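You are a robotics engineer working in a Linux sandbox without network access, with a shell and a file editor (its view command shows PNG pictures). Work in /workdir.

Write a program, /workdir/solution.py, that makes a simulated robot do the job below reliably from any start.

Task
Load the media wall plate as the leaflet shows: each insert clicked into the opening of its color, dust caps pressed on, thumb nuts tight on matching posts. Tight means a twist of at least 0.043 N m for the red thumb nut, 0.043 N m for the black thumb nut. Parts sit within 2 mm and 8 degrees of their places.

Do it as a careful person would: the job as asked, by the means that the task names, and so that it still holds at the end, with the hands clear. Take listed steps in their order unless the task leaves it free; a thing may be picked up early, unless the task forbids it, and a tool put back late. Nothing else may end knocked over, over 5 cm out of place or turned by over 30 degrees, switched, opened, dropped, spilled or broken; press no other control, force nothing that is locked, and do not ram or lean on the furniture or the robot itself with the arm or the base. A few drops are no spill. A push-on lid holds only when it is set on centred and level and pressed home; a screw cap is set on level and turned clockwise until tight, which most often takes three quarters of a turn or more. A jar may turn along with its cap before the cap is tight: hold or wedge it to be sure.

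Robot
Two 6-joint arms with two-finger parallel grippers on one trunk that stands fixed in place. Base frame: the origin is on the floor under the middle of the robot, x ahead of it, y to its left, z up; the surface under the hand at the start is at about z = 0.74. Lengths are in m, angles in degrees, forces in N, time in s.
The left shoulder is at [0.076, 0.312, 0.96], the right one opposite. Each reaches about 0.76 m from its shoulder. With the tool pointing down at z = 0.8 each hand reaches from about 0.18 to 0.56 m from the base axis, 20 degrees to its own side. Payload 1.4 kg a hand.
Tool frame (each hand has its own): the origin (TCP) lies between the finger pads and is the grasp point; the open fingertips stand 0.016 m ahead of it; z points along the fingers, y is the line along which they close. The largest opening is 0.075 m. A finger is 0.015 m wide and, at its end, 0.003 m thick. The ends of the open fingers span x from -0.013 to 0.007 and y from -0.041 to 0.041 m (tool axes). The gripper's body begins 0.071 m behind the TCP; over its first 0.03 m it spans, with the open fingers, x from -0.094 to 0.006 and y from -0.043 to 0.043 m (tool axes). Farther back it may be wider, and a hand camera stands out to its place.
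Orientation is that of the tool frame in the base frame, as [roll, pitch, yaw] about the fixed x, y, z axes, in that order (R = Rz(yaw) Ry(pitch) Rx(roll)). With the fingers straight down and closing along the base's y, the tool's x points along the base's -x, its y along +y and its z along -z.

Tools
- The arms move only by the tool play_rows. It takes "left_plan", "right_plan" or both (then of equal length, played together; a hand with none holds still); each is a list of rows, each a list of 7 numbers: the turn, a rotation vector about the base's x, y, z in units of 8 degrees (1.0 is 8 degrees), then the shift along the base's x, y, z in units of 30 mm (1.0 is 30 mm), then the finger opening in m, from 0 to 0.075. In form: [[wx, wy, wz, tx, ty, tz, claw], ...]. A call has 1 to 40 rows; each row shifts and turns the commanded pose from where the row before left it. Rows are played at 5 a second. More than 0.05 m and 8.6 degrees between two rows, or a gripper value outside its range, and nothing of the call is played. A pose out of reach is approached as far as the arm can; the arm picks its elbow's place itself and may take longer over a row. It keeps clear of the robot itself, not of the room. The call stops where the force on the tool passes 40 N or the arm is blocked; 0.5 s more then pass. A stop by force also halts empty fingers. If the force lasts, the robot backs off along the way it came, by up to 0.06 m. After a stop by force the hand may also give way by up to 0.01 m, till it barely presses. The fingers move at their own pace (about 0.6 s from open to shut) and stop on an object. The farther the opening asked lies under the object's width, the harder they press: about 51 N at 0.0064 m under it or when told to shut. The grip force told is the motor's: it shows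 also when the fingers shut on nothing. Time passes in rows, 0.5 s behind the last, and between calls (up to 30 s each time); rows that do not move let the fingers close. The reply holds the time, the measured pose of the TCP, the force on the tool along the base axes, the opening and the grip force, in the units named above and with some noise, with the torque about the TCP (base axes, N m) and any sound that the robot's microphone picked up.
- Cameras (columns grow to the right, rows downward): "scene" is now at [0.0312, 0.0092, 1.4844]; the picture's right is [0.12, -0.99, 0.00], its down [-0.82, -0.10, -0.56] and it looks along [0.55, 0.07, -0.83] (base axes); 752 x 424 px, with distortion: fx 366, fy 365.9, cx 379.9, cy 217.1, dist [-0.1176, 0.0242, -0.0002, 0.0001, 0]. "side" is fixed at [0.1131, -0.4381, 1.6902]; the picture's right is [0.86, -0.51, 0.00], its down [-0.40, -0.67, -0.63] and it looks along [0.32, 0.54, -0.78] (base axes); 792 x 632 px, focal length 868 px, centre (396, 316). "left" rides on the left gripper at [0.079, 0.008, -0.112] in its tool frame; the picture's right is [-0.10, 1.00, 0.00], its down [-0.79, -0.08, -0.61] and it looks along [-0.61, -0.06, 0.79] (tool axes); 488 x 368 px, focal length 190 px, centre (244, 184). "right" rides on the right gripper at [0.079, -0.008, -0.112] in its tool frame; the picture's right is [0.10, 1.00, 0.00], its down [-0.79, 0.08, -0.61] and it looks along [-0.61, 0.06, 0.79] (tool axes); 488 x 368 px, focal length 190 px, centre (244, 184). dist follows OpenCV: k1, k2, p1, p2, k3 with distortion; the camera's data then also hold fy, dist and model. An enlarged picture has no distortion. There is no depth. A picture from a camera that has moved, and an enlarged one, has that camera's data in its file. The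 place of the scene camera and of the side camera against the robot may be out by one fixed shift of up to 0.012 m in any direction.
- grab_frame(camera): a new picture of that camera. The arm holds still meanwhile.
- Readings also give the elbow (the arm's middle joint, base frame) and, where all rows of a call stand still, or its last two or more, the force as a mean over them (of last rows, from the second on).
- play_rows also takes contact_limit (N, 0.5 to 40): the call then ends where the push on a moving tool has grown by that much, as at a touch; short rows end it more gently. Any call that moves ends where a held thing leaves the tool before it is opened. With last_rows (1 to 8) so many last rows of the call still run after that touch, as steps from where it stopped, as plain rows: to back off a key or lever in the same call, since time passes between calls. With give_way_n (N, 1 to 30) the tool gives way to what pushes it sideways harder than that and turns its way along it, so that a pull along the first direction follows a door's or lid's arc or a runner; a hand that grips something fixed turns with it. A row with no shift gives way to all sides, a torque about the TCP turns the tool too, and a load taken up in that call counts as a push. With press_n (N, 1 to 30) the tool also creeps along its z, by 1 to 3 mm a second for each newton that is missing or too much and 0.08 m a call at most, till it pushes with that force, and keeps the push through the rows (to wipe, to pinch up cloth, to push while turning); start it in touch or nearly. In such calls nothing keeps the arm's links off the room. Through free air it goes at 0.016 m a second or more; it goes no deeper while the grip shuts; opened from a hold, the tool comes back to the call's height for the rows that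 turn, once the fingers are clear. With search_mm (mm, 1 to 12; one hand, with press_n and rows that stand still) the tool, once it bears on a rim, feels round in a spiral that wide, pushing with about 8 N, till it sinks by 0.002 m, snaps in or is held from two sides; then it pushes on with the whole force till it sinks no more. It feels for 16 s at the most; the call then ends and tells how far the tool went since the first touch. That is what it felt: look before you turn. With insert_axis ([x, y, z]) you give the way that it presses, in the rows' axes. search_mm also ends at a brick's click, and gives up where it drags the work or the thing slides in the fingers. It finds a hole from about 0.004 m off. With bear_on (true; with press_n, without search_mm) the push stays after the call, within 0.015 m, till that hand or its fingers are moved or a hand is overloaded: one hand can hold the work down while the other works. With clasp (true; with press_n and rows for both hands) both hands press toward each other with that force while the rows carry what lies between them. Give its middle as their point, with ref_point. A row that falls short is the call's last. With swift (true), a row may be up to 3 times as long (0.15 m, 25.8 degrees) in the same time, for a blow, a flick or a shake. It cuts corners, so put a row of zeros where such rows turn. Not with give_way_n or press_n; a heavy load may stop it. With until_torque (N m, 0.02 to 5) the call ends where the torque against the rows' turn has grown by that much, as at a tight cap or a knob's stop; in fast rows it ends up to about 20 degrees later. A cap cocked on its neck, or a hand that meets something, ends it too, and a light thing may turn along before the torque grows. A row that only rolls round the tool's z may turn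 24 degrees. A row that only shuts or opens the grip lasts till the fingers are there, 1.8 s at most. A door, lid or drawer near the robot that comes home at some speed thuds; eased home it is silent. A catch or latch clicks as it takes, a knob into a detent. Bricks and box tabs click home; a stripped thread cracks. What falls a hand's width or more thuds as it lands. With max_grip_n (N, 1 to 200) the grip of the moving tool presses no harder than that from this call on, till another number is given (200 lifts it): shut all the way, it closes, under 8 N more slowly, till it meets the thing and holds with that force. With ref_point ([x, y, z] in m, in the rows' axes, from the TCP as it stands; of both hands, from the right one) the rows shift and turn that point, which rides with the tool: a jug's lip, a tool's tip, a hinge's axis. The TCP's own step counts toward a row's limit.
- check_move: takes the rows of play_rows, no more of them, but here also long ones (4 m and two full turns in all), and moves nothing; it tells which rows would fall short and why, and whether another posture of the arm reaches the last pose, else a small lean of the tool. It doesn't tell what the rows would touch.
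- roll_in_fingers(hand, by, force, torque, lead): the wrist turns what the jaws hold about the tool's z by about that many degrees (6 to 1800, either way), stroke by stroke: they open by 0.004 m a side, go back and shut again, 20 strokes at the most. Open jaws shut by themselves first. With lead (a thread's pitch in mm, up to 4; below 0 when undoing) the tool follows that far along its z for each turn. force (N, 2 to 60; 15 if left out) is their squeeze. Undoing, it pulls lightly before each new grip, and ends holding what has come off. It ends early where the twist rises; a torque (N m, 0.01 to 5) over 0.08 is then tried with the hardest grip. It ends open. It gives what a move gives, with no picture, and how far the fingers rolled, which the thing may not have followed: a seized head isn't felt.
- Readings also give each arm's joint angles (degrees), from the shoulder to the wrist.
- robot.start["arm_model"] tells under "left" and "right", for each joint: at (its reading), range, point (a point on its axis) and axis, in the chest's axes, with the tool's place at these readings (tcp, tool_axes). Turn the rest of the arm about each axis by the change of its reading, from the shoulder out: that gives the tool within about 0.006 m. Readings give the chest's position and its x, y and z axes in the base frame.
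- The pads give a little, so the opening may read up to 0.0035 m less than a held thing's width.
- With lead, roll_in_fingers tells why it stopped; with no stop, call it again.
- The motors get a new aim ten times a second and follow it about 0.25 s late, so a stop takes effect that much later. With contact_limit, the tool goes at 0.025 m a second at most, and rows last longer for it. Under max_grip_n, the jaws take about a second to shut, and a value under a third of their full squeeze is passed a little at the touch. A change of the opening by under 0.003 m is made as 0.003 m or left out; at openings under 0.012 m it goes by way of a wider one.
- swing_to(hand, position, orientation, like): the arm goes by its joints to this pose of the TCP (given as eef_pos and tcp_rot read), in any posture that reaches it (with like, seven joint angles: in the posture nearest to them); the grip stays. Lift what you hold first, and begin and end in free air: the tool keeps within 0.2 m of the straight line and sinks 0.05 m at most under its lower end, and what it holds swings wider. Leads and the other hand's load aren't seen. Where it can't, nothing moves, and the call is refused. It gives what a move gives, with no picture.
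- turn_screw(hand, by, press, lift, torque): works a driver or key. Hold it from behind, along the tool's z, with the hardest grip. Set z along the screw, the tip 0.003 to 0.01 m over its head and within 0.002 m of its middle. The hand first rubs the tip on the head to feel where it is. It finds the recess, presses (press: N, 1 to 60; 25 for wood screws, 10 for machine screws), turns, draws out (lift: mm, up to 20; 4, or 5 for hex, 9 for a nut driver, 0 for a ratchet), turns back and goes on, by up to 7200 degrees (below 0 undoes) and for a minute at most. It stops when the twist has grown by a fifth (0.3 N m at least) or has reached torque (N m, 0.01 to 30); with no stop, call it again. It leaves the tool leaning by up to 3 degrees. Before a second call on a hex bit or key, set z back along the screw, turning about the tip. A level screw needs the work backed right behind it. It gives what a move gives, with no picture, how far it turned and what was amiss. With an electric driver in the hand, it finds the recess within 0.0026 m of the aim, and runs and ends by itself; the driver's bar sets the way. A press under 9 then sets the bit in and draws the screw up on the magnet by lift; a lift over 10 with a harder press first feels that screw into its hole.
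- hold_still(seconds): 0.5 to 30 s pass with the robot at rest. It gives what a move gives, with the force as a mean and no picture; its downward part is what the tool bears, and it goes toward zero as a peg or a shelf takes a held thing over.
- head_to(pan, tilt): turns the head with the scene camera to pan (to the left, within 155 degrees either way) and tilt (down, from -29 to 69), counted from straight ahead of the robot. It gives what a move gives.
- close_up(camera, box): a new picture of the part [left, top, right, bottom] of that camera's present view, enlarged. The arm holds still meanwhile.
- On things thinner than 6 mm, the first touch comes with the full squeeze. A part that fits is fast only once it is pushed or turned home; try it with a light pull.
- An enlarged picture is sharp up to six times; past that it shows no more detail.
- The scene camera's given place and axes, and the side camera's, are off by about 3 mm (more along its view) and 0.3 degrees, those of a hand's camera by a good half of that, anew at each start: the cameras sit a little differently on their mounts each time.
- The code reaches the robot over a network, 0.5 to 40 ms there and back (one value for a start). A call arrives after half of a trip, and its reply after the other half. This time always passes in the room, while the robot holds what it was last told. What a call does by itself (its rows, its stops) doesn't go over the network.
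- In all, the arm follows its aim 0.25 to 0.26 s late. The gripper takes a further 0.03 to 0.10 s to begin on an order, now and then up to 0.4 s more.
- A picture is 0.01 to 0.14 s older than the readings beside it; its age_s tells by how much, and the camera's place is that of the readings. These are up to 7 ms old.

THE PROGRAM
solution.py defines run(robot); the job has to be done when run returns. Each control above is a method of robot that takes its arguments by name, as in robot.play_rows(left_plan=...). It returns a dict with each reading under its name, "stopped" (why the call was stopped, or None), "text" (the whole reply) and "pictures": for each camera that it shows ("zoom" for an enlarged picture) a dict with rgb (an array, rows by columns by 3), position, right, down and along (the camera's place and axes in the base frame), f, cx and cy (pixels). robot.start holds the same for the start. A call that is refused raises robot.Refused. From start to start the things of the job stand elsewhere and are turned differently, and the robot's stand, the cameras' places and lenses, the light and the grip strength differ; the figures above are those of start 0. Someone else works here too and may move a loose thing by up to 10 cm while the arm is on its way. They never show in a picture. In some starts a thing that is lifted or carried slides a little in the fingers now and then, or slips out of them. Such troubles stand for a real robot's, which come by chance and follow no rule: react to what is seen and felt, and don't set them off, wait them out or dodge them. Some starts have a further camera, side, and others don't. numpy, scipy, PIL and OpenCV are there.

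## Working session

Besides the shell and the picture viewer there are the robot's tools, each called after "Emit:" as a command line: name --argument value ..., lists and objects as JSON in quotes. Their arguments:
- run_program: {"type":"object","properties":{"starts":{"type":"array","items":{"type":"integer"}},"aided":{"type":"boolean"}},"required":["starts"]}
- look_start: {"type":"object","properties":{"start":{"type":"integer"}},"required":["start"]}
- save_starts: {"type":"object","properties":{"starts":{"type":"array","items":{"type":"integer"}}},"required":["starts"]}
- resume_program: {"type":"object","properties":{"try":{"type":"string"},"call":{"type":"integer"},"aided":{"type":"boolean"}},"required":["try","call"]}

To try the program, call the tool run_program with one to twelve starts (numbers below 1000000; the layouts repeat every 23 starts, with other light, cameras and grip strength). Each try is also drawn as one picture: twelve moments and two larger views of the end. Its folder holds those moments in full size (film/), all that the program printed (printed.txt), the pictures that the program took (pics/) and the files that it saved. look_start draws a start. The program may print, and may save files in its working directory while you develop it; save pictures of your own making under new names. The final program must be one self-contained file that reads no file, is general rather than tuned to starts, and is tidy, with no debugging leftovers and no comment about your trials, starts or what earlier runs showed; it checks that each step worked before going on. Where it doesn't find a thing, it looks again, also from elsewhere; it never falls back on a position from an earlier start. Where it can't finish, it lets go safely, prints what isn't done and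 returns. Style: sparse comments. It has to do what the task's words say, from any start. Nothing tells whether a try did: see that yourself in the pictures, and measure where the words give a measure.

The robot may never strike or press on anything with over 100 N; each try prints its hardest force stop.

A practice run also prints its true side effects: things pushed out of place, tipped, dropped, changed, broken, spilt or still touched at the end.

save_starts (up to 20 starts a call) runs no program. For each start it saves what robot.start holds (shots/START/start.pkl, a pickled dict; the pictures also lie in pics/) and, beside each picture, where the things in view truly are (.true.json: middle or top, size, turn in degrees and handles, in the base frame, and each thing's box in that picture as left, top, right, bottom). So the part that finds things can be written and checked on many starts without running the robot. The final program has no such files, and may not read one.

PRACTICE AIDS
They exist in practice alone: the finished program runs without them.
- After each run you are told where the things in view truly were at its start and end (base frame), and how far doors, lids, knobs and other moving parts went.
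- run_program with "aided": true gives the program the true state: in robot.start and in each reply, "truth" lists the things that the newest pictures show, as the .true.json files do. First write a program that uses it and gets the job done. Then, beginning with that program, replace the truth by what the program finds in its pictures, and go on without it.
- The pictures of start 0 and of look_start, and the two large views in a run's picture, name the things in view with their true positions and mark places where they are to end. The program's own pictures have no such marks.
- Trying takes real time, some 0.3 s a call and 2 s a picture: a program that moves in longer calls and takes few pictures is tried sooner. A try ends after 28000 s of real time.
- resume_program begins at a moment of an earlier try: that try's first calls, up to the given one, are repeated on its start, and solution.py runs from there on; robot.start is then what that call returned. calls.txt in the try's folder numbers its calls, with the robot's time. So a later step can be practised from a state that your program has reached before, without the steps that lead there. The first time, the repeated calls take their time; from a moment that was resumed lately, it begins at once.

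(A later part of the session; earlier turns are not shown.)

```bash
cd /workdir && cat src/h_job.py
```

```text
# ---------------------------------------------------------------- the job

HEAD_POSES = ((0, 55), (12, 48), (-12, 48))
TILES = [(x, y, 0.75) for x in (0.58, 0.36) for y in (0.35, 0.03, -0.29)]
CALIBRATION = (((-0.08, 0.1, 0.16), -70, 10), ((-0.04, 0.05, 0.12), -20, 25), ((-0.08, 0, 0.13), 15, 20),
               ((-0.15, 0.03, 0.09), -10, 50), ((-0.03, 0.2, 0.11), -45, 25))
PUSHES = (10, 14, 17, 20, 23, 26, 29, 32, 36, 42)
NUT_OPENING, TIGHT = 0.033, 0.115
SETBACKS = (0.0007, -0.001, 0.0024, -0.0028, 0.0014, -0.0002, 0.0038)
MOST_STEPS, MOST_TROUBLES, MOST_SECONDS = 32, 12, 12000


def across(T):
    """The way up from a grasp that keeps the part between the fingers."""
    return unit(Z - T[2, 1] * T[:3, 1])


class Job:
    def __init__(self, robot):
        self.robot, self.world, self.rng = robot, World(), np.random.default_rng(0)
        self.arms = [Arm(robot, hand) for hand in HANDS]
        self.lens, self.scene_camera, self.head_poses = None, None, itertools.cycle(HEAD_POSES)
        JOB.append(self)  #dbg

    # ------------------------------------------------------------ moving

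    def travel(self, arm, T):
        """Move up, across and down to T, no higher than need be."""
        for other in self.arms:
            if other is not arm:
                self.park(other)
        arm.parked, others = False, self.world.others(arm.part)
        points, margins = hand_points(round(1000 * arm.gap), round(1000 * max(arm.gap, arm.claw)))
        if arm.part:
            points = np.vstack([points, apply(arm.held, arm.part.model.at[::6])])
        cloud = points, np.r_[margins, np.zeros(len(points) - len(margins))] + 0.008

        def above(S, floor):
            return raised(S, max(0, floor - apply(S, points)[:, 2].min()))

        home = tool_pose((0.35, 0.25 * arm.side, 0.92), 0, 10)
        for floor, via in ((0, []), (0.775, []), (0.8, []), (0.835, []), (0.87, []), (0.87, [home])):
            stops, path = [arm.joints(above(S, floor)) for S in (arm.tool(), *via, T)], []
            for a, b in zip(stops, stops[1:]):
                steps = np.linspace(0, np.pi, 3 + int(np.abs(b - a).max() / 5))
                path += [above(arm.tool(a + (b - a) * (1 - np.cos(s)) / 2), floor) for s in steps]
            if room(np.array(path), cloud, others).min() > 1:
                break
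        if path[0][2, 3] > arm.tool()[2, 3] + 0.002:
            arm.line(path[0], 0.02, still=0)
        if not arm.in_step:
            arm.swing(arm.q)
        arm.follow(arm.joints(path[1:]))
        if path[-1][2, 3] > T[2, 3] + 0.002:
            arm.line(T, 0.02)
        if np.abs(arm.q - arm.joints(T)).max() > 4:
            arm.in_step = False
            say('short', arm.q, arm.joints(T))  #dbg
            raise Trouble('the arm fell short')

    def park(self, arm):
        if not arm.parked:
            T = tool_pose((0.2, 0.47 * arm.side, 0.97), 50 * arm.side, 0)
            arm.claw = OPEN
            if self.world.holder is not None:
                self.travel(arm, T)
            arm.swing(arm.joints(T))
            arm.parked = True

    # ------------------------------------------------------------ seeing

    def scene(self, point, width, white=(255, 255, 255)):
        return View(zoom(self.robot, 'scene', self.lens, camera_of(self.lens), point, width), self.scene_camera, white)

    def survey(self):
        """Find the holder, the boards, the leaflet and all loose parts with the head's camera."""
        world = self.world
        for arm in self.arms:
            self.park(arm)
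        if world.holder is None:
            pan, tilt = next(self.head_poses)
            self.robot.head_to(pan=pan, tilt=tilt)
            self.lens = self.robot.grab_frame(camera='scene')['pictures']['scene']
            self.scene_camera = camera_of(self.lens)
        overview = self.scene((0.62, 0.03, 0.76), 1.15)
        found = world.scan(overview, world.holder_model, PLATE_TOP, (0.45, 0.6), 1)
        if not found:
            raise Trouble('the wall plate was not found')
        T, close = found[0], self.scene(found[0][:3, 3], 0.32)
        for reach in (10, 4):
            T = fit([close], world.holder_model, T, spread_of((0.3, 0.3, 3), 15 if world.holder is None else np.array([9, 9, 0.3])), (), reach)
        if world.holder is None:
            world.read_labels(close, T)
            overview.camera = self.scene_camera = raised(self.scene_camera, PLATE_TOP - T[2, 3])
        white = world.white(close, T)
        world.move_holder(pose(rot(Z, np.degrees(np.arctan2(T[1, 0], T[0, 0]))), (*T[:2, 3], PLATE_TOP)))
        near = [p.last_seen - 0.07 * X for p in world.parts if not p.seated and p.last_seen is not None and p.last_seen[0] < 0.42]
        tiles = [self.scene(point, 0.4, white) for point in TILES + near]
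        world.boards = [fit(tiles, world.board_model, T, spread_of((0.1, 0.1, 2), np.array([4, 4, 0.5])), (), 6)
                        for T in world.scan(overview, world.board_model, BOARD_TOP, (0.45, 0.6), 2)]
        world.leaflet = next(iter(world.scan(overview, world.leaflet_model, TABLE, (0.72,), 1)), world.leaflet)
        world.find_parts(tiles, [part for part in world.parts if not part.seated])
        log_survey(self)  #dbg

    def calibrate(self, arm):
        """Learn the arm's errors from how its camera sees the plate."""
        world, sightings, whites = self.world, [], []
        for offset, yaw, tilt in CALIBRATION:
            point = world.holder[:3, 3]
            T = tool_pose(point + np.array(offset) * [1, arm.side, 1], yaw * arm.side, tilt)
            poses = np.array([shifted(T, np.array([-0.6, 0.8 * arm.side, 0]) * back) for back in np.arange(0, 0.25, 0.01)])
            self.travel(arm, poses[np.maximum(strain(arm, poses), 0.1).argmin()])
            if not sightings:
                arm.find_fingers()
            view = arm.look(point, 0.29)
            score, T = locate(view, world.holder_model, world.holder, 100, spread_of(5, 20), arm.body(), (-4, 0, 4), (0.9, 0.95, 1, 1.05, 1.1))
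            say('cal', arm.hand, round(score, 2), gap_of(world.holder, T))  #dbg
            if score > 0.45:
                sightings.append((arm.q, world.holder @ inv(T) @ view.camera))
                whites.append(world.white(view, T))
                arm.calibrate(sightings)
        if len(sightings) < 3:
            raise Trouble(f'the {arm.hand} camera did not find the plate')
        arm.white = np.median(whites, axis=0)
        say('   offsets', arm.offsets, arm.base * 1000, 'residual', arm.residual, 'white', arm.white)  #dbg

    def vantage(self, arm, point, like=None, axis=None):
        """Bring the hand's camera to where it has a clear view of a point and what is round it. Tells whether it could."""
        T = np.array([tool_pose(point, yaw, tilt) @ pose(None, (0.004, 0, -back))
                      for yaw in range(-180, 180, 15) for tilt in range(-30, 45, 10) for back in (0.05, 0.07, 0.09)])
        T = T[strain(arm, T) < NEVER]
        points, margins = hand_points(75, 75)
        T = T[room(T, (points, margins + 0.012), self.world.others()) > 1]
        if not len(T):
            return False
        eyes = T[:, :3, :3] @ EYE + T[:, :3, 3]
        sight = eyes - point
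        distance = np.linalg.norm(sight, axis=1)
        ring = point + 0.012 * np.array([0 * X, X, Y, -X, -Y])
        cost = strain(arm, T) + 2 * np.mean([~in_sight(eyes, p, self.world.fixtures()) for p in ring], axis=0)
        cost += ((np.degrees(np.arcsin(sight[:, 2] / distance)) - 52) / 30) ** 2 + 5 * distance + 0.15 * self.rng.random(len(T))
        if like is not None:
            cost += 0.25 * np.linalg.norm(T[:, :3, :3] - like[:3, :3], axis=(1, 2))
        if axis is not None:
            cost += 4 * np.maximum(0.55 - np.abs(sight @ axis) / distance, 0)
        arm.claw = OPEN
        self.travel(arm, T[cost.argmin()])
        return True

    def registered(self, arm, point):
        """A wide view from the hand, its camera put right by the holder or else a board that it shows."""
        view, world, anchored = arm.look(point, 0.22), self.world, False
        for i, (model, T) in enumerate([(world.holder_model, world.holder)] + [(world.board_model, T) for T in world.boards]):
            others = [o for o in world.others() if o[1] is not T] + arm.body()
            if len(view.outline(model, T, others)[0]) > 0.12 * len(model.at):
                origin = pose(None, point)
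                group = Group([(model, T)], origin)
                spread = spread_of((0.1, 0.1, 2), np.array([4, 4, 0.5])) if anchored else spread_of((0.7, 0.7, 2), 4)
                score, seen = locate(view, group, origin, 0.012 * view.scale(point), spread, others)
                say('   register', i, round(score, 2), gap_of(origin, seen)); show(view, [(group, seen)], 'register', others)  #dbg
                if score < 0.3:
                    raise Trouble('things are not where they stood')
                if anchored:
                    world.boards[i - 1] = seen @ inv(origin) @ T
                else:
                    view.camera, anchored = origin @ inv(seen) @ view.camera, True
        return view

    def inspect(self, arm, part, like=None):
        """See from close by how the part lies."""
        world, point, sure = self.world, part.middle(), False
        if self.vantage(arm, point, like, None if part.is_insert else part.pose[:3, 2]):
            wide = self.registered(arm, point)
            correction = wide.camera @ inv(arm.tool() @ arm.mount)
            view = arm.look(point, 0.1)
            view.camera = correction @ view.camera
            found = world.recognise(view, part, point, arm.body(), slack=0.004)
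            show(view, [(part.model, T) for _, T in found[:1]], 'inspect', world.others(part) + arm.body())  #dbg
            evidence, T = found[0] if found else (0, None)
            sure = world.credible(view, part, evidence, T, arm.body())
            if not sure:
                view, (evidence, T) = wide, world.search([wide], part, arm.body())
                sure = world.credible(view, part, evidence, T, arm.body())
            say('   inspect', [round(e) for e, _ in found[:5]], round(evidence), sure, T is not None and gap_of(part.pose, T), T is not None and versus_truth(self, part, T))  #dbg
        if not sure:
            part.not_at.append(point)
            raise Trouble('it is not where it was seen')
        part.odds = np.clip(part.odds, -40, 40) * round(T[:3, 2] @ part.pose[:3, 2])
        part.odds += 100 * part.is_nut * (world.started(part, T) - world.started(part, T @ part.flip))
        part.weigh_ends(view, T, world.others(part) + arm.body())
        if not part.is_insert: say('   odds %.0f' % part.odds)  #dbg
        part.pose = world.settled(part, part.likelier(T))
        part.last_seen = part.middle()

    def find(self, part):
        """Look for a part with the head's camera, then with the hands' cameras behind and beside things."""
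        world, part.odds = self.world, 0.0
        self.survey()
        hideouts = [apply(T, (x, 0.075, -0.004)) for T in world.boards for x in (-0.055, 0.055)]
        hideouts += [apply(world.holder, p) for p in ((-0.06, 0.1, -0.03), (0.06, 0.1, -0.03), (0.125, 0, -0.03), (-0.125, 0, -0.03), (0, 0, 0.01))]
        kin = [p.middle() for p in world.parts if p.pose is not None and (p.is_nut or p.has_rods) == (part.is_nut or part.has_rods) and not p.seated]
        near = np.mean(kin or hideouts, axis=0) if part.last_seen is None else part.last_seen
        for point in sorted(hideouts + [near], key=lambda p: np.linalg.norm(p - near)):
            arm = self.nearer(point)
            if part.pose is None and self.vantage(arm, point):
                evidence, T = world.search([self.registered(arm, point)], part, arm.body())
                say('   sweep', 1000 * point, round(evidence))  #dbg
                part.pose = world.settled(part, T) if evidence > 30 else None
        if part.pose is None:
            part.not_at = []
            raise Trouble('it was not found')

    def nearer(self, point):
        return self.arms[int(point[1] < 0)]

    def sight(self, arm, part, T, reach, spread, others=(), trust=1.0):
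        """The part's pose as the hand's camera sees it. Its distance, which a picture tells poorly, is trusted only in part."""
        middle, others = part.middle(T), [*others, *arm.body()]
        view = arm.look(middle, 2.7 * (part.model.radius + reach))
        found = [locate(view, part.model, T, r * view.scale(middle), spread, others) for r in (reach, reach / 4)]
        evidence, score, seen = max(((view.evidence(part.model, H, others), s, H) for s, H in found), key=lambda f: f[0])
        part.weigh_ends(view, seen, others)
        ray = unit(part.middle(seen) - view.eye)
        say('   sight', round(score, 2), round(evidence), '' if part.is_insert else 'odds %.0f' % part.odds, gap_of(pose(arm.tool()[:3, :3], middle), pose(seen[:3, :3] @ T[:3, :3].T @ arm.tool()[:3, :3], part.middle(seen))), 'depth %.1f' % (1000 * (part.middle(seen) - middle) @ ray)); show(view, [(part.model, seen)], 'sight', others)  #dbg
        if score < 0.22 or score < 0.33 and evidence < 15:
            raise Trouble('it is not where it should be')
        return shifted(seen, (trust * (0.7 if part.is_insert else 0.4) - 1) * ((part.middle(seen) - middle) @ ray) * ray)

    def sight_held(self, arm, others=()):
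        part, T = arm.part, arm.tool() @ arm.held
        axes = np.kron(np.eye(2), arm.tool()[:3, :3])
        spread = axes @ spread_of((0.7, 2, 0.7), np.array([2, 1, 2])) @ axes.T
        sunk = part.has_rods and others and apply(T, part.model.points)[:, 2].min() < others[0][1][2, 3] + 0.001
        seen = self.sight(arm, part, T, 0.006, spread, others, 0 if sunk else 1)
        arm.held = inv(arm.tool()) @ seen

    def sight_holder(self, arm, T, point, reach=0.005):
        """The holder's pose as the hand's camera sees it, T being the expected one."""
        world, origin = self.world, pose(None, point)
        seated = [(p.model, T @ inv(world.holder) @ p.pose) for p in world.parts if p.seated]
        group = Group([(world.holder_model, T), *seated], origin)
        others = arm.body() + ([(arm.part.model, arm.tool() @ arm.held)] if arm.part else [])
        view = arm.look(point - 0.01 * Z, 0.19)
        ray, spread = unit(point - view.eye), spread_of(0.7, 2)
        if ray[2] > -0.22:  # Seen edge-on, the plate does not show its distance.
            spread[3:, 3:] -= 0.999 * spread[3, 3] * np.outer(ray, ray)
        for far in (reach, 0.025):
            score, seen = locate(view, group, origin, far * view.scale(point), spread, others, drag=0.2 / far ** 2)
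            say('   holder', round(score, 2), gap_of(origin, seen)); show(view, [(group, seen)], 'holder', others)  #dbg
            if score > 0.35:
                return seen @ inv(origin) @ T
        raise Trouble('the plate is not where it stood')

    # ------------------------------------------------------------ taking and leaving
< truncated lines 257-333 >
...ld.holder_model, holder)] + [(p.model, holder @ inv(world.holder) @ p.pose) for p in world.parts if p.seated]

    def height_over(self, arm, holder, place):
        """How far the held part stands over its seat, and the holder's pose."""
        if arm.clicked:
            return 0, holder
        holder = self.sight_holder(arm, holder, (holder @ place)[:3, 3])
        self.sight_held(arm, self.on_holder(holder))
        say('   over seat', gap_of(holder @ place, arm.tool() @ arm.held), arm.force, truth_of(self, arm.part))  #dbg
        off = (inv(holder @ place) @ arm.tool() @ arm.held)[:3, 3]
        return off[2] if np.linalg.norm(off[:2]) < 0.005 else max(off[2], arm.part.rim), holder

    def lower(self, arm, holder, place, height, enough, within, setback):
        """Lower the held part past the height at which it meets an edge. Gives its height over the seat, and the holder's pose."""
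        part = arm.part
        holder, over = self.align(arm, holder, place, height, within, setback)
        arm.rock(-over - 0.004, (arm.tool() @ arm.held)[:3, 3])
        over, holder = self.height_over(arm, holder, place)
        if over < enough - 0.001:
            return over, holder
        point = apply(arm.tool() @ arm.held, -height * part.is_insert * Z)
        arm.stir(point, 0.3 if part.is_cap else 0.5, over - enough + 0.002, 10 if part.is_insert and over < part.rim - 0.0005 else 6)
        return self.height_over(arm, holder, place)

    def set_in(self, arm, seat):
        """Set the held part in as far as it goes without force. Gives its height over the seat, and the holder's pose."""
        part, holder = arm.part, self.world.holder
        place, tip = inv(holder) @ seat, max(part.rim, -part.model.low[2])
        T = seat @ inv(arm.held)
        self.travel(arm, raised(T, max(tip + 0.03, PLATE_TOP + 0.055 - apply(T, EYE)[2])))
        part.last_seen = part.middle(seat)
        holder, over = self.sight_holder(arm, holder, seat[:3, 3], 0.012), 1
        for setback in SETBACKS:
            say('   attempt', 1000 * setback, round(arm.reply['t']))  #dbg
            if part.has_rods and over > tip - 0.004:
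                over, holder = self.lower(arm, holder, place, tip - 0.002, tip - 0.001, 0.0012, 0)
            if not part.has_rods or part.entered < over < tip - 0.002:
                over, holder = self.lower(arm, holder, place, part.rim - 0.0005, part.entered, 0.0005, setback - 0.001 * part.is_nut)
            if over < part.entered:
                return over, holder
        raise Trouble('it did not go in')

    def can_press(self, arm):
        """Whether the wrist can bear a push in this grip, and the fingertips stay off the plate."""
        lowest = apply(inv(arm.held), hand_model(round(1000 * arm.gap)).points)[:, 2].min()
        say('   can press: lever %.0f lowest %.1f' % (1000 * lever(arm.tool()), 1000 * lowest))  #dbg
        return lever(arm.tool()) < LONGEST_LEVER + 0.01 and (arm.part.is_cap or lowest > 0.001)

    def press(self, arm, holder, place):
        """Push the held part down, harder each time, till it clicks. Gives its height over the seat."""
        part, q = arm.part, arm.q
        rest, point = q + arm.lag.mean(0), part.middle(arm.tool() @ arm.held)
        arm.grip(0, 200 if part.is_insert else 20)
        for i, force in enumerate(PUSHES):
            if arm.clicked or arm.gap < 0.005:
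                break
            low, top = (rest + arm.load(q, point, rot(Z, 140 * i) @ X * (i > 1) - f * Z) for f in (4, force))
            with contextlib.suppress(Trouble):
                arm.play([low, (low + top) / 2, top, top, low, low], swift=True)
            say('   push', force, arm.clicked, gap_of(holder @ place, arm.tool() @ arm.held), arm.force)  #dbg
        arm.play([arm.q] * 2)
        part.presses += 1
        over = self.height_over(arm, holder, place)[0]
        part.seated = over < 0.0005 and part.presses > 3
        return over

    def widest_sweep(self, part):
        """The arm and the tool poses of the widest clockwise sweep round a nut on its post."""
        centre, others, found = apply(self.world.seat(part), 0.0095 * Z), self.world.others(part), []
        for arm, tilt in itertools.product(self.arms, range(25, 56, 5)):
            T = np.array([tool_pose(centre, yaw, tilt) @ pose(None, -PAD + [-0.002, 0, 0.0015]) for yaw in range(150, -151, -5)])
            q, _, joint = arm.solve(T)
            good = (q[:, 2] > STRETCHED + 3) & (joint > 8) & (room(T, hand_points(15, 32), others) > 1.3)
            for free, run in itertools.groupby(range(len(T)), good.__getitem__):
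                run = list(run)
                if free and len(run) > 5:
                    spare = max(len(run) - 22, 0) // 2
                    found.append((min(len(run), 22) - 0.006 * tilt ** 2, arm, T[run[spare:len(run) - spare]]))
        if not found:
            raise Trouble('there is no room to turn it')
        return max(found, key=lambda f: f[0])[1:]

    def nut_height(self, arm, part, holder, place):
        """How far the nut stands over its seat, and the holder's pose."""
        holder = self.sight_holder(arm, holder, (holder @ place)[:3, 3])
        seat, others = holder @ place, self.on_holder(holder) + arm.body()
        view = arm.look(part.middle(seat), 0.06)
        fits = [fit([view], part.model, raised(seat, h), spread_of(0.7, np.array([0.4, 0.4, 2])), others, 10) for h in (0, 0.002, 0.004, 0.006)]
        evidence, T = max(((view.evidence(part.model, T, others), T) for T in fits), key=lambda f: f[0])
        say('   nut', round(evidence), gap_of(seat, T), truth_of(self, part)); show(view, [(part.model, T)], 'nut', others)  #dbg
        if evidence < 15:
            raise Trouble('it is not on its post')
        return (inv(seat) @ T)[2, 3], holder

    def stroke(self, arm, sweep, legs, squeeze):
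        """Grip the nut, turn it along the sweep till it stops, and let go. Gives the twists read on the way, and the steps made."""
        axis, twists, steps = apply(sweep[0], PAD), [], 0
        log = [1000 * (apply(arm.tool(), PAD) - axis)]  #dbg
        with contextlib.suppress(Trouble):
            arm.grip(0, squeeze)
            for leg in np.array_split(arm.joints(sweep[1:]), legs):
                if 0.012 < arm.gap < 0.0165 and max(twists, default=0) < 1.5 * TIGHT:
                    arm.follow([q + arm.load(q, axis, -Z) for q in leg], learn=False)
                    steps += len(leg)
                    twists += [arm.torque[2]] * (0.012 < arm.gap < 0.0165)
                    log.append(1000 * (apply(arm.tool(), PAD) - apply(sweep[steps], PAD)))  #dbg
        say('   stroke', squeeze, np.round(100 * np.array(twists)), 'gap %.1f' % (1000 * arm.gap), *log, round(arm.reply['t']))  #dbg
        arm.claw = NUT_OPENING
        arm.play([arm.aim, arm.q])
        if not arm.in_step:
            self.travel(arm, raised(sweep[steps], 0.03))
            arm.line(sweep[steps], 0.008)
        return twists, steps

    def screw(self, part):
        """Turn a nut that sits on its post, stroke by stroke, till it is down and bears the twist at which the fingers slip."""
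        world, seen = self.world, []
        arm, tools = self.widest_sweep(part)
        place, seat, steps = inv(world.holder) @ world.seat(part), world.seat(part)[:3, 3], len(tools) - 1
        say('   strokes', arm.hand, desc(tools[0]), desc(tools[-1]), arm.lag.ravel())  #dbg
        arm.claw = NUT_OPENING
        for i in (0, steps // 2, steps):  # The arm's error changes along the sweep.
            self.travel(arm, raised(tools[i], 0.03))
            seen.append(self.sight_holder(arm, world.holder, seat, 0.012))
        holder, errors = seen[0], np.array([(T @ place - seen[0] @ place)[:3, 3] for T in seen])
        tools[:, :3, 3] += np.vander(np.linspace(0, 1, len(tools)), 3) @ np.polyfit((0, 0.5, 1), errors, 2)
        heights, twists, trim, squeeze, tight = [0.006], [], np.zeros(3), 18, False
        for stroke in range(1600 // len(tools)):
            offset = (holder @ place)[:3, 3] - seat + 0.7 * max(heights[-1], 0) * Z
            if stroke == 0:
                arm.line(shifted(tools[-1], offset), 0.008)
            arm.follow(arm.joints([shifted(T, offset + trim) for T in tools[steps::-1]]), still=3, learn=False)
            trim -= 0.6 * (apply(arm.tool(), PAD) - apply(tools[0], PAD) - offset)
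            if np.abs(trim).max() > 0.009:
                arm.in_step = False
                break
            if stroke % 4 == 0 or tight:
                over, holder = self.nut_height(arm, part, holder, place)
                heights.append(over)
                if tight and over < 0.0012:
                    part.seated, part.pose = True, world.seat(part)
                    break
                if len(heights) > 5 and over > max(heights[-5] - 0.0008, 0.002):
                    raise Trouble('it does not run on its thread')
                squeeze = 18 if over > 0.002 else min(max(30, squeeze + 8 * (over < 0.001)), 60)
            offset = (holder @ place)[:3, 3] - seat + 0.7 * max(heights[-1], 0) * Z
            sweep = [shifted(T, offset) for T in tools]
            if np.linalg.norm(apply(arm.tool(), PAD) - apply(sweep[0], PAD)) < 0.003:
                felt, steps = self.stroke(arm, sweep, 1 if heights[-1] > 0.002 else 3, squeeze)
                twists += felt
                tight = len(twists) > 4 and np.median(twists[-5:]) > TIGHT
            else:
                say('   stroke 0 [] skipped', 1000 * (apply(arm.tool(), PAD) - apply(sweep[0], PAD)), 1000 * trim)  #dbg
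                steps = 0
            if steps < 5:
                steps = 5
                arm.follow(arm.joints(sweep[1:6]), still=0, learn=False)
        self.lift(arm, 0.04)

    def step(self, part, shunned):
        """Bring the part one move nearer to being mounted."""
        world = self.world
        if part.pose is None:
            self.find(part)
        elif part.is_nut and world.started(part, part.pose):
            return self.screw(part)
        planner = Planner(world, self.arms, part)
        grasp = planner.grasp(shunned)
        if grasp:
            self.inspect(grasp.arm, part, part.pose @ grasp.tool)
        else:
            self.inspect(self.nearer(part.middle()), part)
        started = world.started(part, part.pose)
        if started and part.is_nut:
            return self.screw(part)
        grasp = (planner.grasp(shunned) if started or len(shunned) < 3 else None) or planner.pinch(self.rng, shunned)
        if grasp is None:
            raise Trouble('the fingers cannot get at it')
        arm = grasp.arm
        say('   grasp', arm.hand, desc(part.pose @ grasp.tool), 'w %.1f spare %.0f cost %.2f' % (1000 * grasp.width, 1000 * grasp.spare, grasp.cost), 'exact' if grasp.exact else planner.pinched, 'started' * started)  #dbg
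        shunned.append(part.pose @ grasp.tool)
        self.take(part, grasp._replace(tool=raised(grasp.tool, 0.001 * started)))
        if started and grasp.exact:
            holder = self.sight_holder(arm, world.holder, part.middle(), 0.01)
            over = self.press(arm, holder, inv(world.holder) @ world.seat(part))
            if over < 0.003:
                return self.release(arm, raised(world.seat(part), over))
        self.lift(arm)
        self.sight_held(arm)
        arm.held = part.likelier(arm.held)
        shunned.clear()
        T, is_seat = planner.destination(arm, arm.held, arm.gap, grasp.exact)
        say('   to', desc(T @ inv(arm.held)), 1000 * part.middle(T), is_seat)  #dbg
        if not is_seat:
            return self.put_down(arm, T)
        over, holder = self.set_in(arm, T)
        if not (part.is_nut or arm.clicked) and self.can_press(arm):
            over = self.press(arm, holder, inv(world.holder) @ T)
        if over > part.entered:
            raise Trouble('it did not go in')
        self.release(arm, raised(T, over))

    def recover(self):
        """After trouble: leave what is held on the table, and get the hands clear."""
        for arm in self.arms:
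            try:
                if arm.part:
                    arm.rest()
                    arm.part.last_seen = np.r_[apply(arm.tool(), PAD)[:2], TABLE + 0.01]
                if arm.part and arm.gap > 0.003 and not arm.clicked:
                    self.lift(arm)
                    self.put_down(arm, Planner(self.world, self.arms, arm.part).destination(arm, arm.held, arm.gap, False)[0])
                elif not arm.parked:
                    if arm.part and arm.clicked:
                        arm.part.seated = True
                    arm.part = None
                    arm.grip(max(arm.claw, arm.gap + 0.011))
                    self.lift(arm, 0.04)
            except MISHAPS:
                say('   RECOVERY FAILED', traceback.format_exc()[-300:].strip())  #dbg
                arm.part = None

    def mount(self, part):
        """Work on a part till it is seated, or there has been too much trouble."""
        shunned, troubles = [], 0
        for _ in range(MOST_STEPS):
            if self.robot.hold_still(seconds=0.5)['t'] > MOST_SECONDS:
                raise Trouble('time has run out')
            say(part.name, round(max(a.reply['t'] for a in self.arms)))  #dbg
            try:
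                self.step(part, shunned)
            except MISHAPS as trouble:
                say('   TROUBLE', trouble, '' if isinstance(trouble, Trouble) else traceback.format_exc())  #dbg
                troubles, part.trouble = troubles + 1, trouble
                if troubles % 3 == 0 and part.pose is not None:
                    part.not_at.append(part.middle())
                self.recover()
                part.pose = self.world.seat(part) if part.seated else None
            if part.seated or troubles == MOST_TROUBLES:
                return

    def insist(self, step, *arguments):
        """Do a step, and anew after trouble."""
        for _ in range(2):
            try:
                return step(*arguments)
            except MISHAPS:
                say('   TROUBLE', traceback.format_exc()[-80:].strip())  #dbg
                self.recover()
        step(*arguments)

    def work(self):
        self.insist(self.survey)
        for arm in self.arms:
            self.insist(self.calibrate, arm)
        for part in self.world.parts:
            if skip(self, part): continue  #dbg
            if part.is_due():
                self.mount(part)


def run(robot):
    job, reason = Job(robot), 'what it goes on is missing'
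    try:
        job.work()
    except MISHAPS as trouble:
        reason = trouble
    for arm in job.arms:
        with contextlib.suppress(*MISHAPS):
            job.insist(job.park, arm)
    for part in job.world.parts:
        if not part.seated:
            print(f'Not done: {part.name} ({part.trouble or reason}).')
    if all(part.seated for part in job.world.parts):
        print('The wall plate is loaded.')
```

```bash
cd /workdir && sed -n 255,336p src/h_job.py
```

```text
    # ------------------------------------------------------------ taking and leaving

    def take(self, part, grasp):
        arm, G, T = grasp.arm, grasp.tool, part.pose
        up, others = across(T @ G), self.world.others(part)
        arm.claw = min(OPEN, grasp.width + 2 * grasp.spare + 0.001)
        self.travel(arm, shifted(T @ G, 0.03 * up))
        for height, reach in ((0.014, 0.01), (0.003, 0.005), (0, 0.003)):
            camera = arm.tool() @ arm.mount
            if in_sight(apply(T, part.model.spot), camera[:3, 3], others).mean() > 0.3:
                seen = self.sight(arm, part, T, reach, spread_of((0.7, 0.7, 2), 3), others)
            else:
                seen = camera @ inv(self.registered(arm, part.middle()).camera) @ part.pose
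            others, T = [(model, shifted(S, part.middle(seen) - part.middle(T))) for model, S in others], seen
            goal = shifted(T @ G, height * up)
            if height:
                arm.line(goal, 0.005, learn=height > 0.01)
            arm.settle(goal, apply(goal, PAD), 0.0008, 0.002 if height else 0.0008, 2, 2)
        miss = gap_of(T @ G @ pose(None, PAD), arm.tool() @ pose(None, PAD))
        arm.grip(0, 15 if not (part.is_insert and grasp.exact) else 200 if grasp.width < 0.025 else 25)
        say('   gripped', miss, 'gap %.1f of %.1f' % (1000 * arm.gap, 1000 * grasp.width), arm.force)  #dbg
        if arm.gap < 0.4 * grasp.width:
            raise Trouble('the fingers missed it')
        arm.part, arm.clicked = part, False
        arm.held = pose(None, PAD) @ twist(np.r_[np.radians(-miss[:3]), -miss[3:] / 1000] * [0, 1, 0, 1, 0, 1]) @ pose(None, -PAD) @ inv(G)

    def lift(self, arm, height=0.03):
        arm.line(raised(arm.tool(), height), 0.007, learn=False)

    def release(self, arm, T):
        """Let go of the held part, which stands at T. A part that was held askew may click home only now."""
        part, arm.part = arm.part, None
        part.pose, part.last_seen = T, part.middle(T)
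        try:
            arm.grip(arm.gap + 0.011)
            arm.line(shifted(arm.tool(), 0.035 * across(arm.tool())), 0.008, learn=False)
        finally:
            part.seated |= arm.clicked
            self.world.move_holder(self.world.holder)

    def put_down(self, arm, T):
        goal = T @ inv(arm.held)
        self.travel(arm, raised(goal, 0.02))
        arm.line(raised(goal, -0.002), 0.005, learn=False)
        say('   put', gap_of(goal, arm.tool()), arm.force)  #dbg
        self.release(arm, arm.tool() @ arm.held)

    # ------------------------------------------------------------ mounting

    def align(self, arm, holder, place, height, within, setback):
        """Bring the held part over its place on the holder, so that the shoulder lowers it to this height dead on."""
        part = arm.part
        tip = -height * Z if part.is_insert else 0 * Z
        offset = height * Z - setback * arm.skid((holder @ place)[:3, 3])
        for turn in range(7):
            goal = shifted(holder @ place, offset)
            point = apply(goal, tip)
            up = (0.003 + 2 * within) * arm.arc(point)
            short = (point + up - apply(arm.tool() @ arm.held, tip))[2]
            if short > 0.002:
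                arm.rock(short, point)
            elif turn == 0:
                arm.line(shifted(goal, up + 0.001 * Z) @ inv(arm.held), 0.005, learn=False)
            arm.settle(shifted(goal, up) @ inv(arm.held), point + up, 0.8 * within, 0.002, 1.5)
            arm.brace(point)
            holder = self.sight_holder(arm, holder, point)
            if turn < 2:
                self.sight_held(arm, self.on_holder(holder))
            error = apply(arm.tool() @ arm.held, tip) - apply(shifted(holder @ place, offset), tip)
            miss = np.linalg.norm(error - error[2] * arm.arc(point))
            say('   align', 1000 * (error - error[2] * arm.arc(point)), 'over %.1f' % (1000 * error[2]), gap_of(holder @ place, arm.tool() @ arm.held)[:3], arm.force, truth_of(self, arm.part))  #dbg
            if miss < within * (1 + 0.2 * turn) and abs(error[2] - up[2]) < 0.0035:
                break
        return holder, error[2]

    def on_holder(self, holder):
        world = self.world
        return [(world.holder_model, holder)] + [(p.model, holder @ inv(world.holder) @ p.pose) for p in world.parts if p.seated]

    def height_over(self, arm, holder, place):
        """How far the held part stands over its seat, and the holder's pose."""
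```

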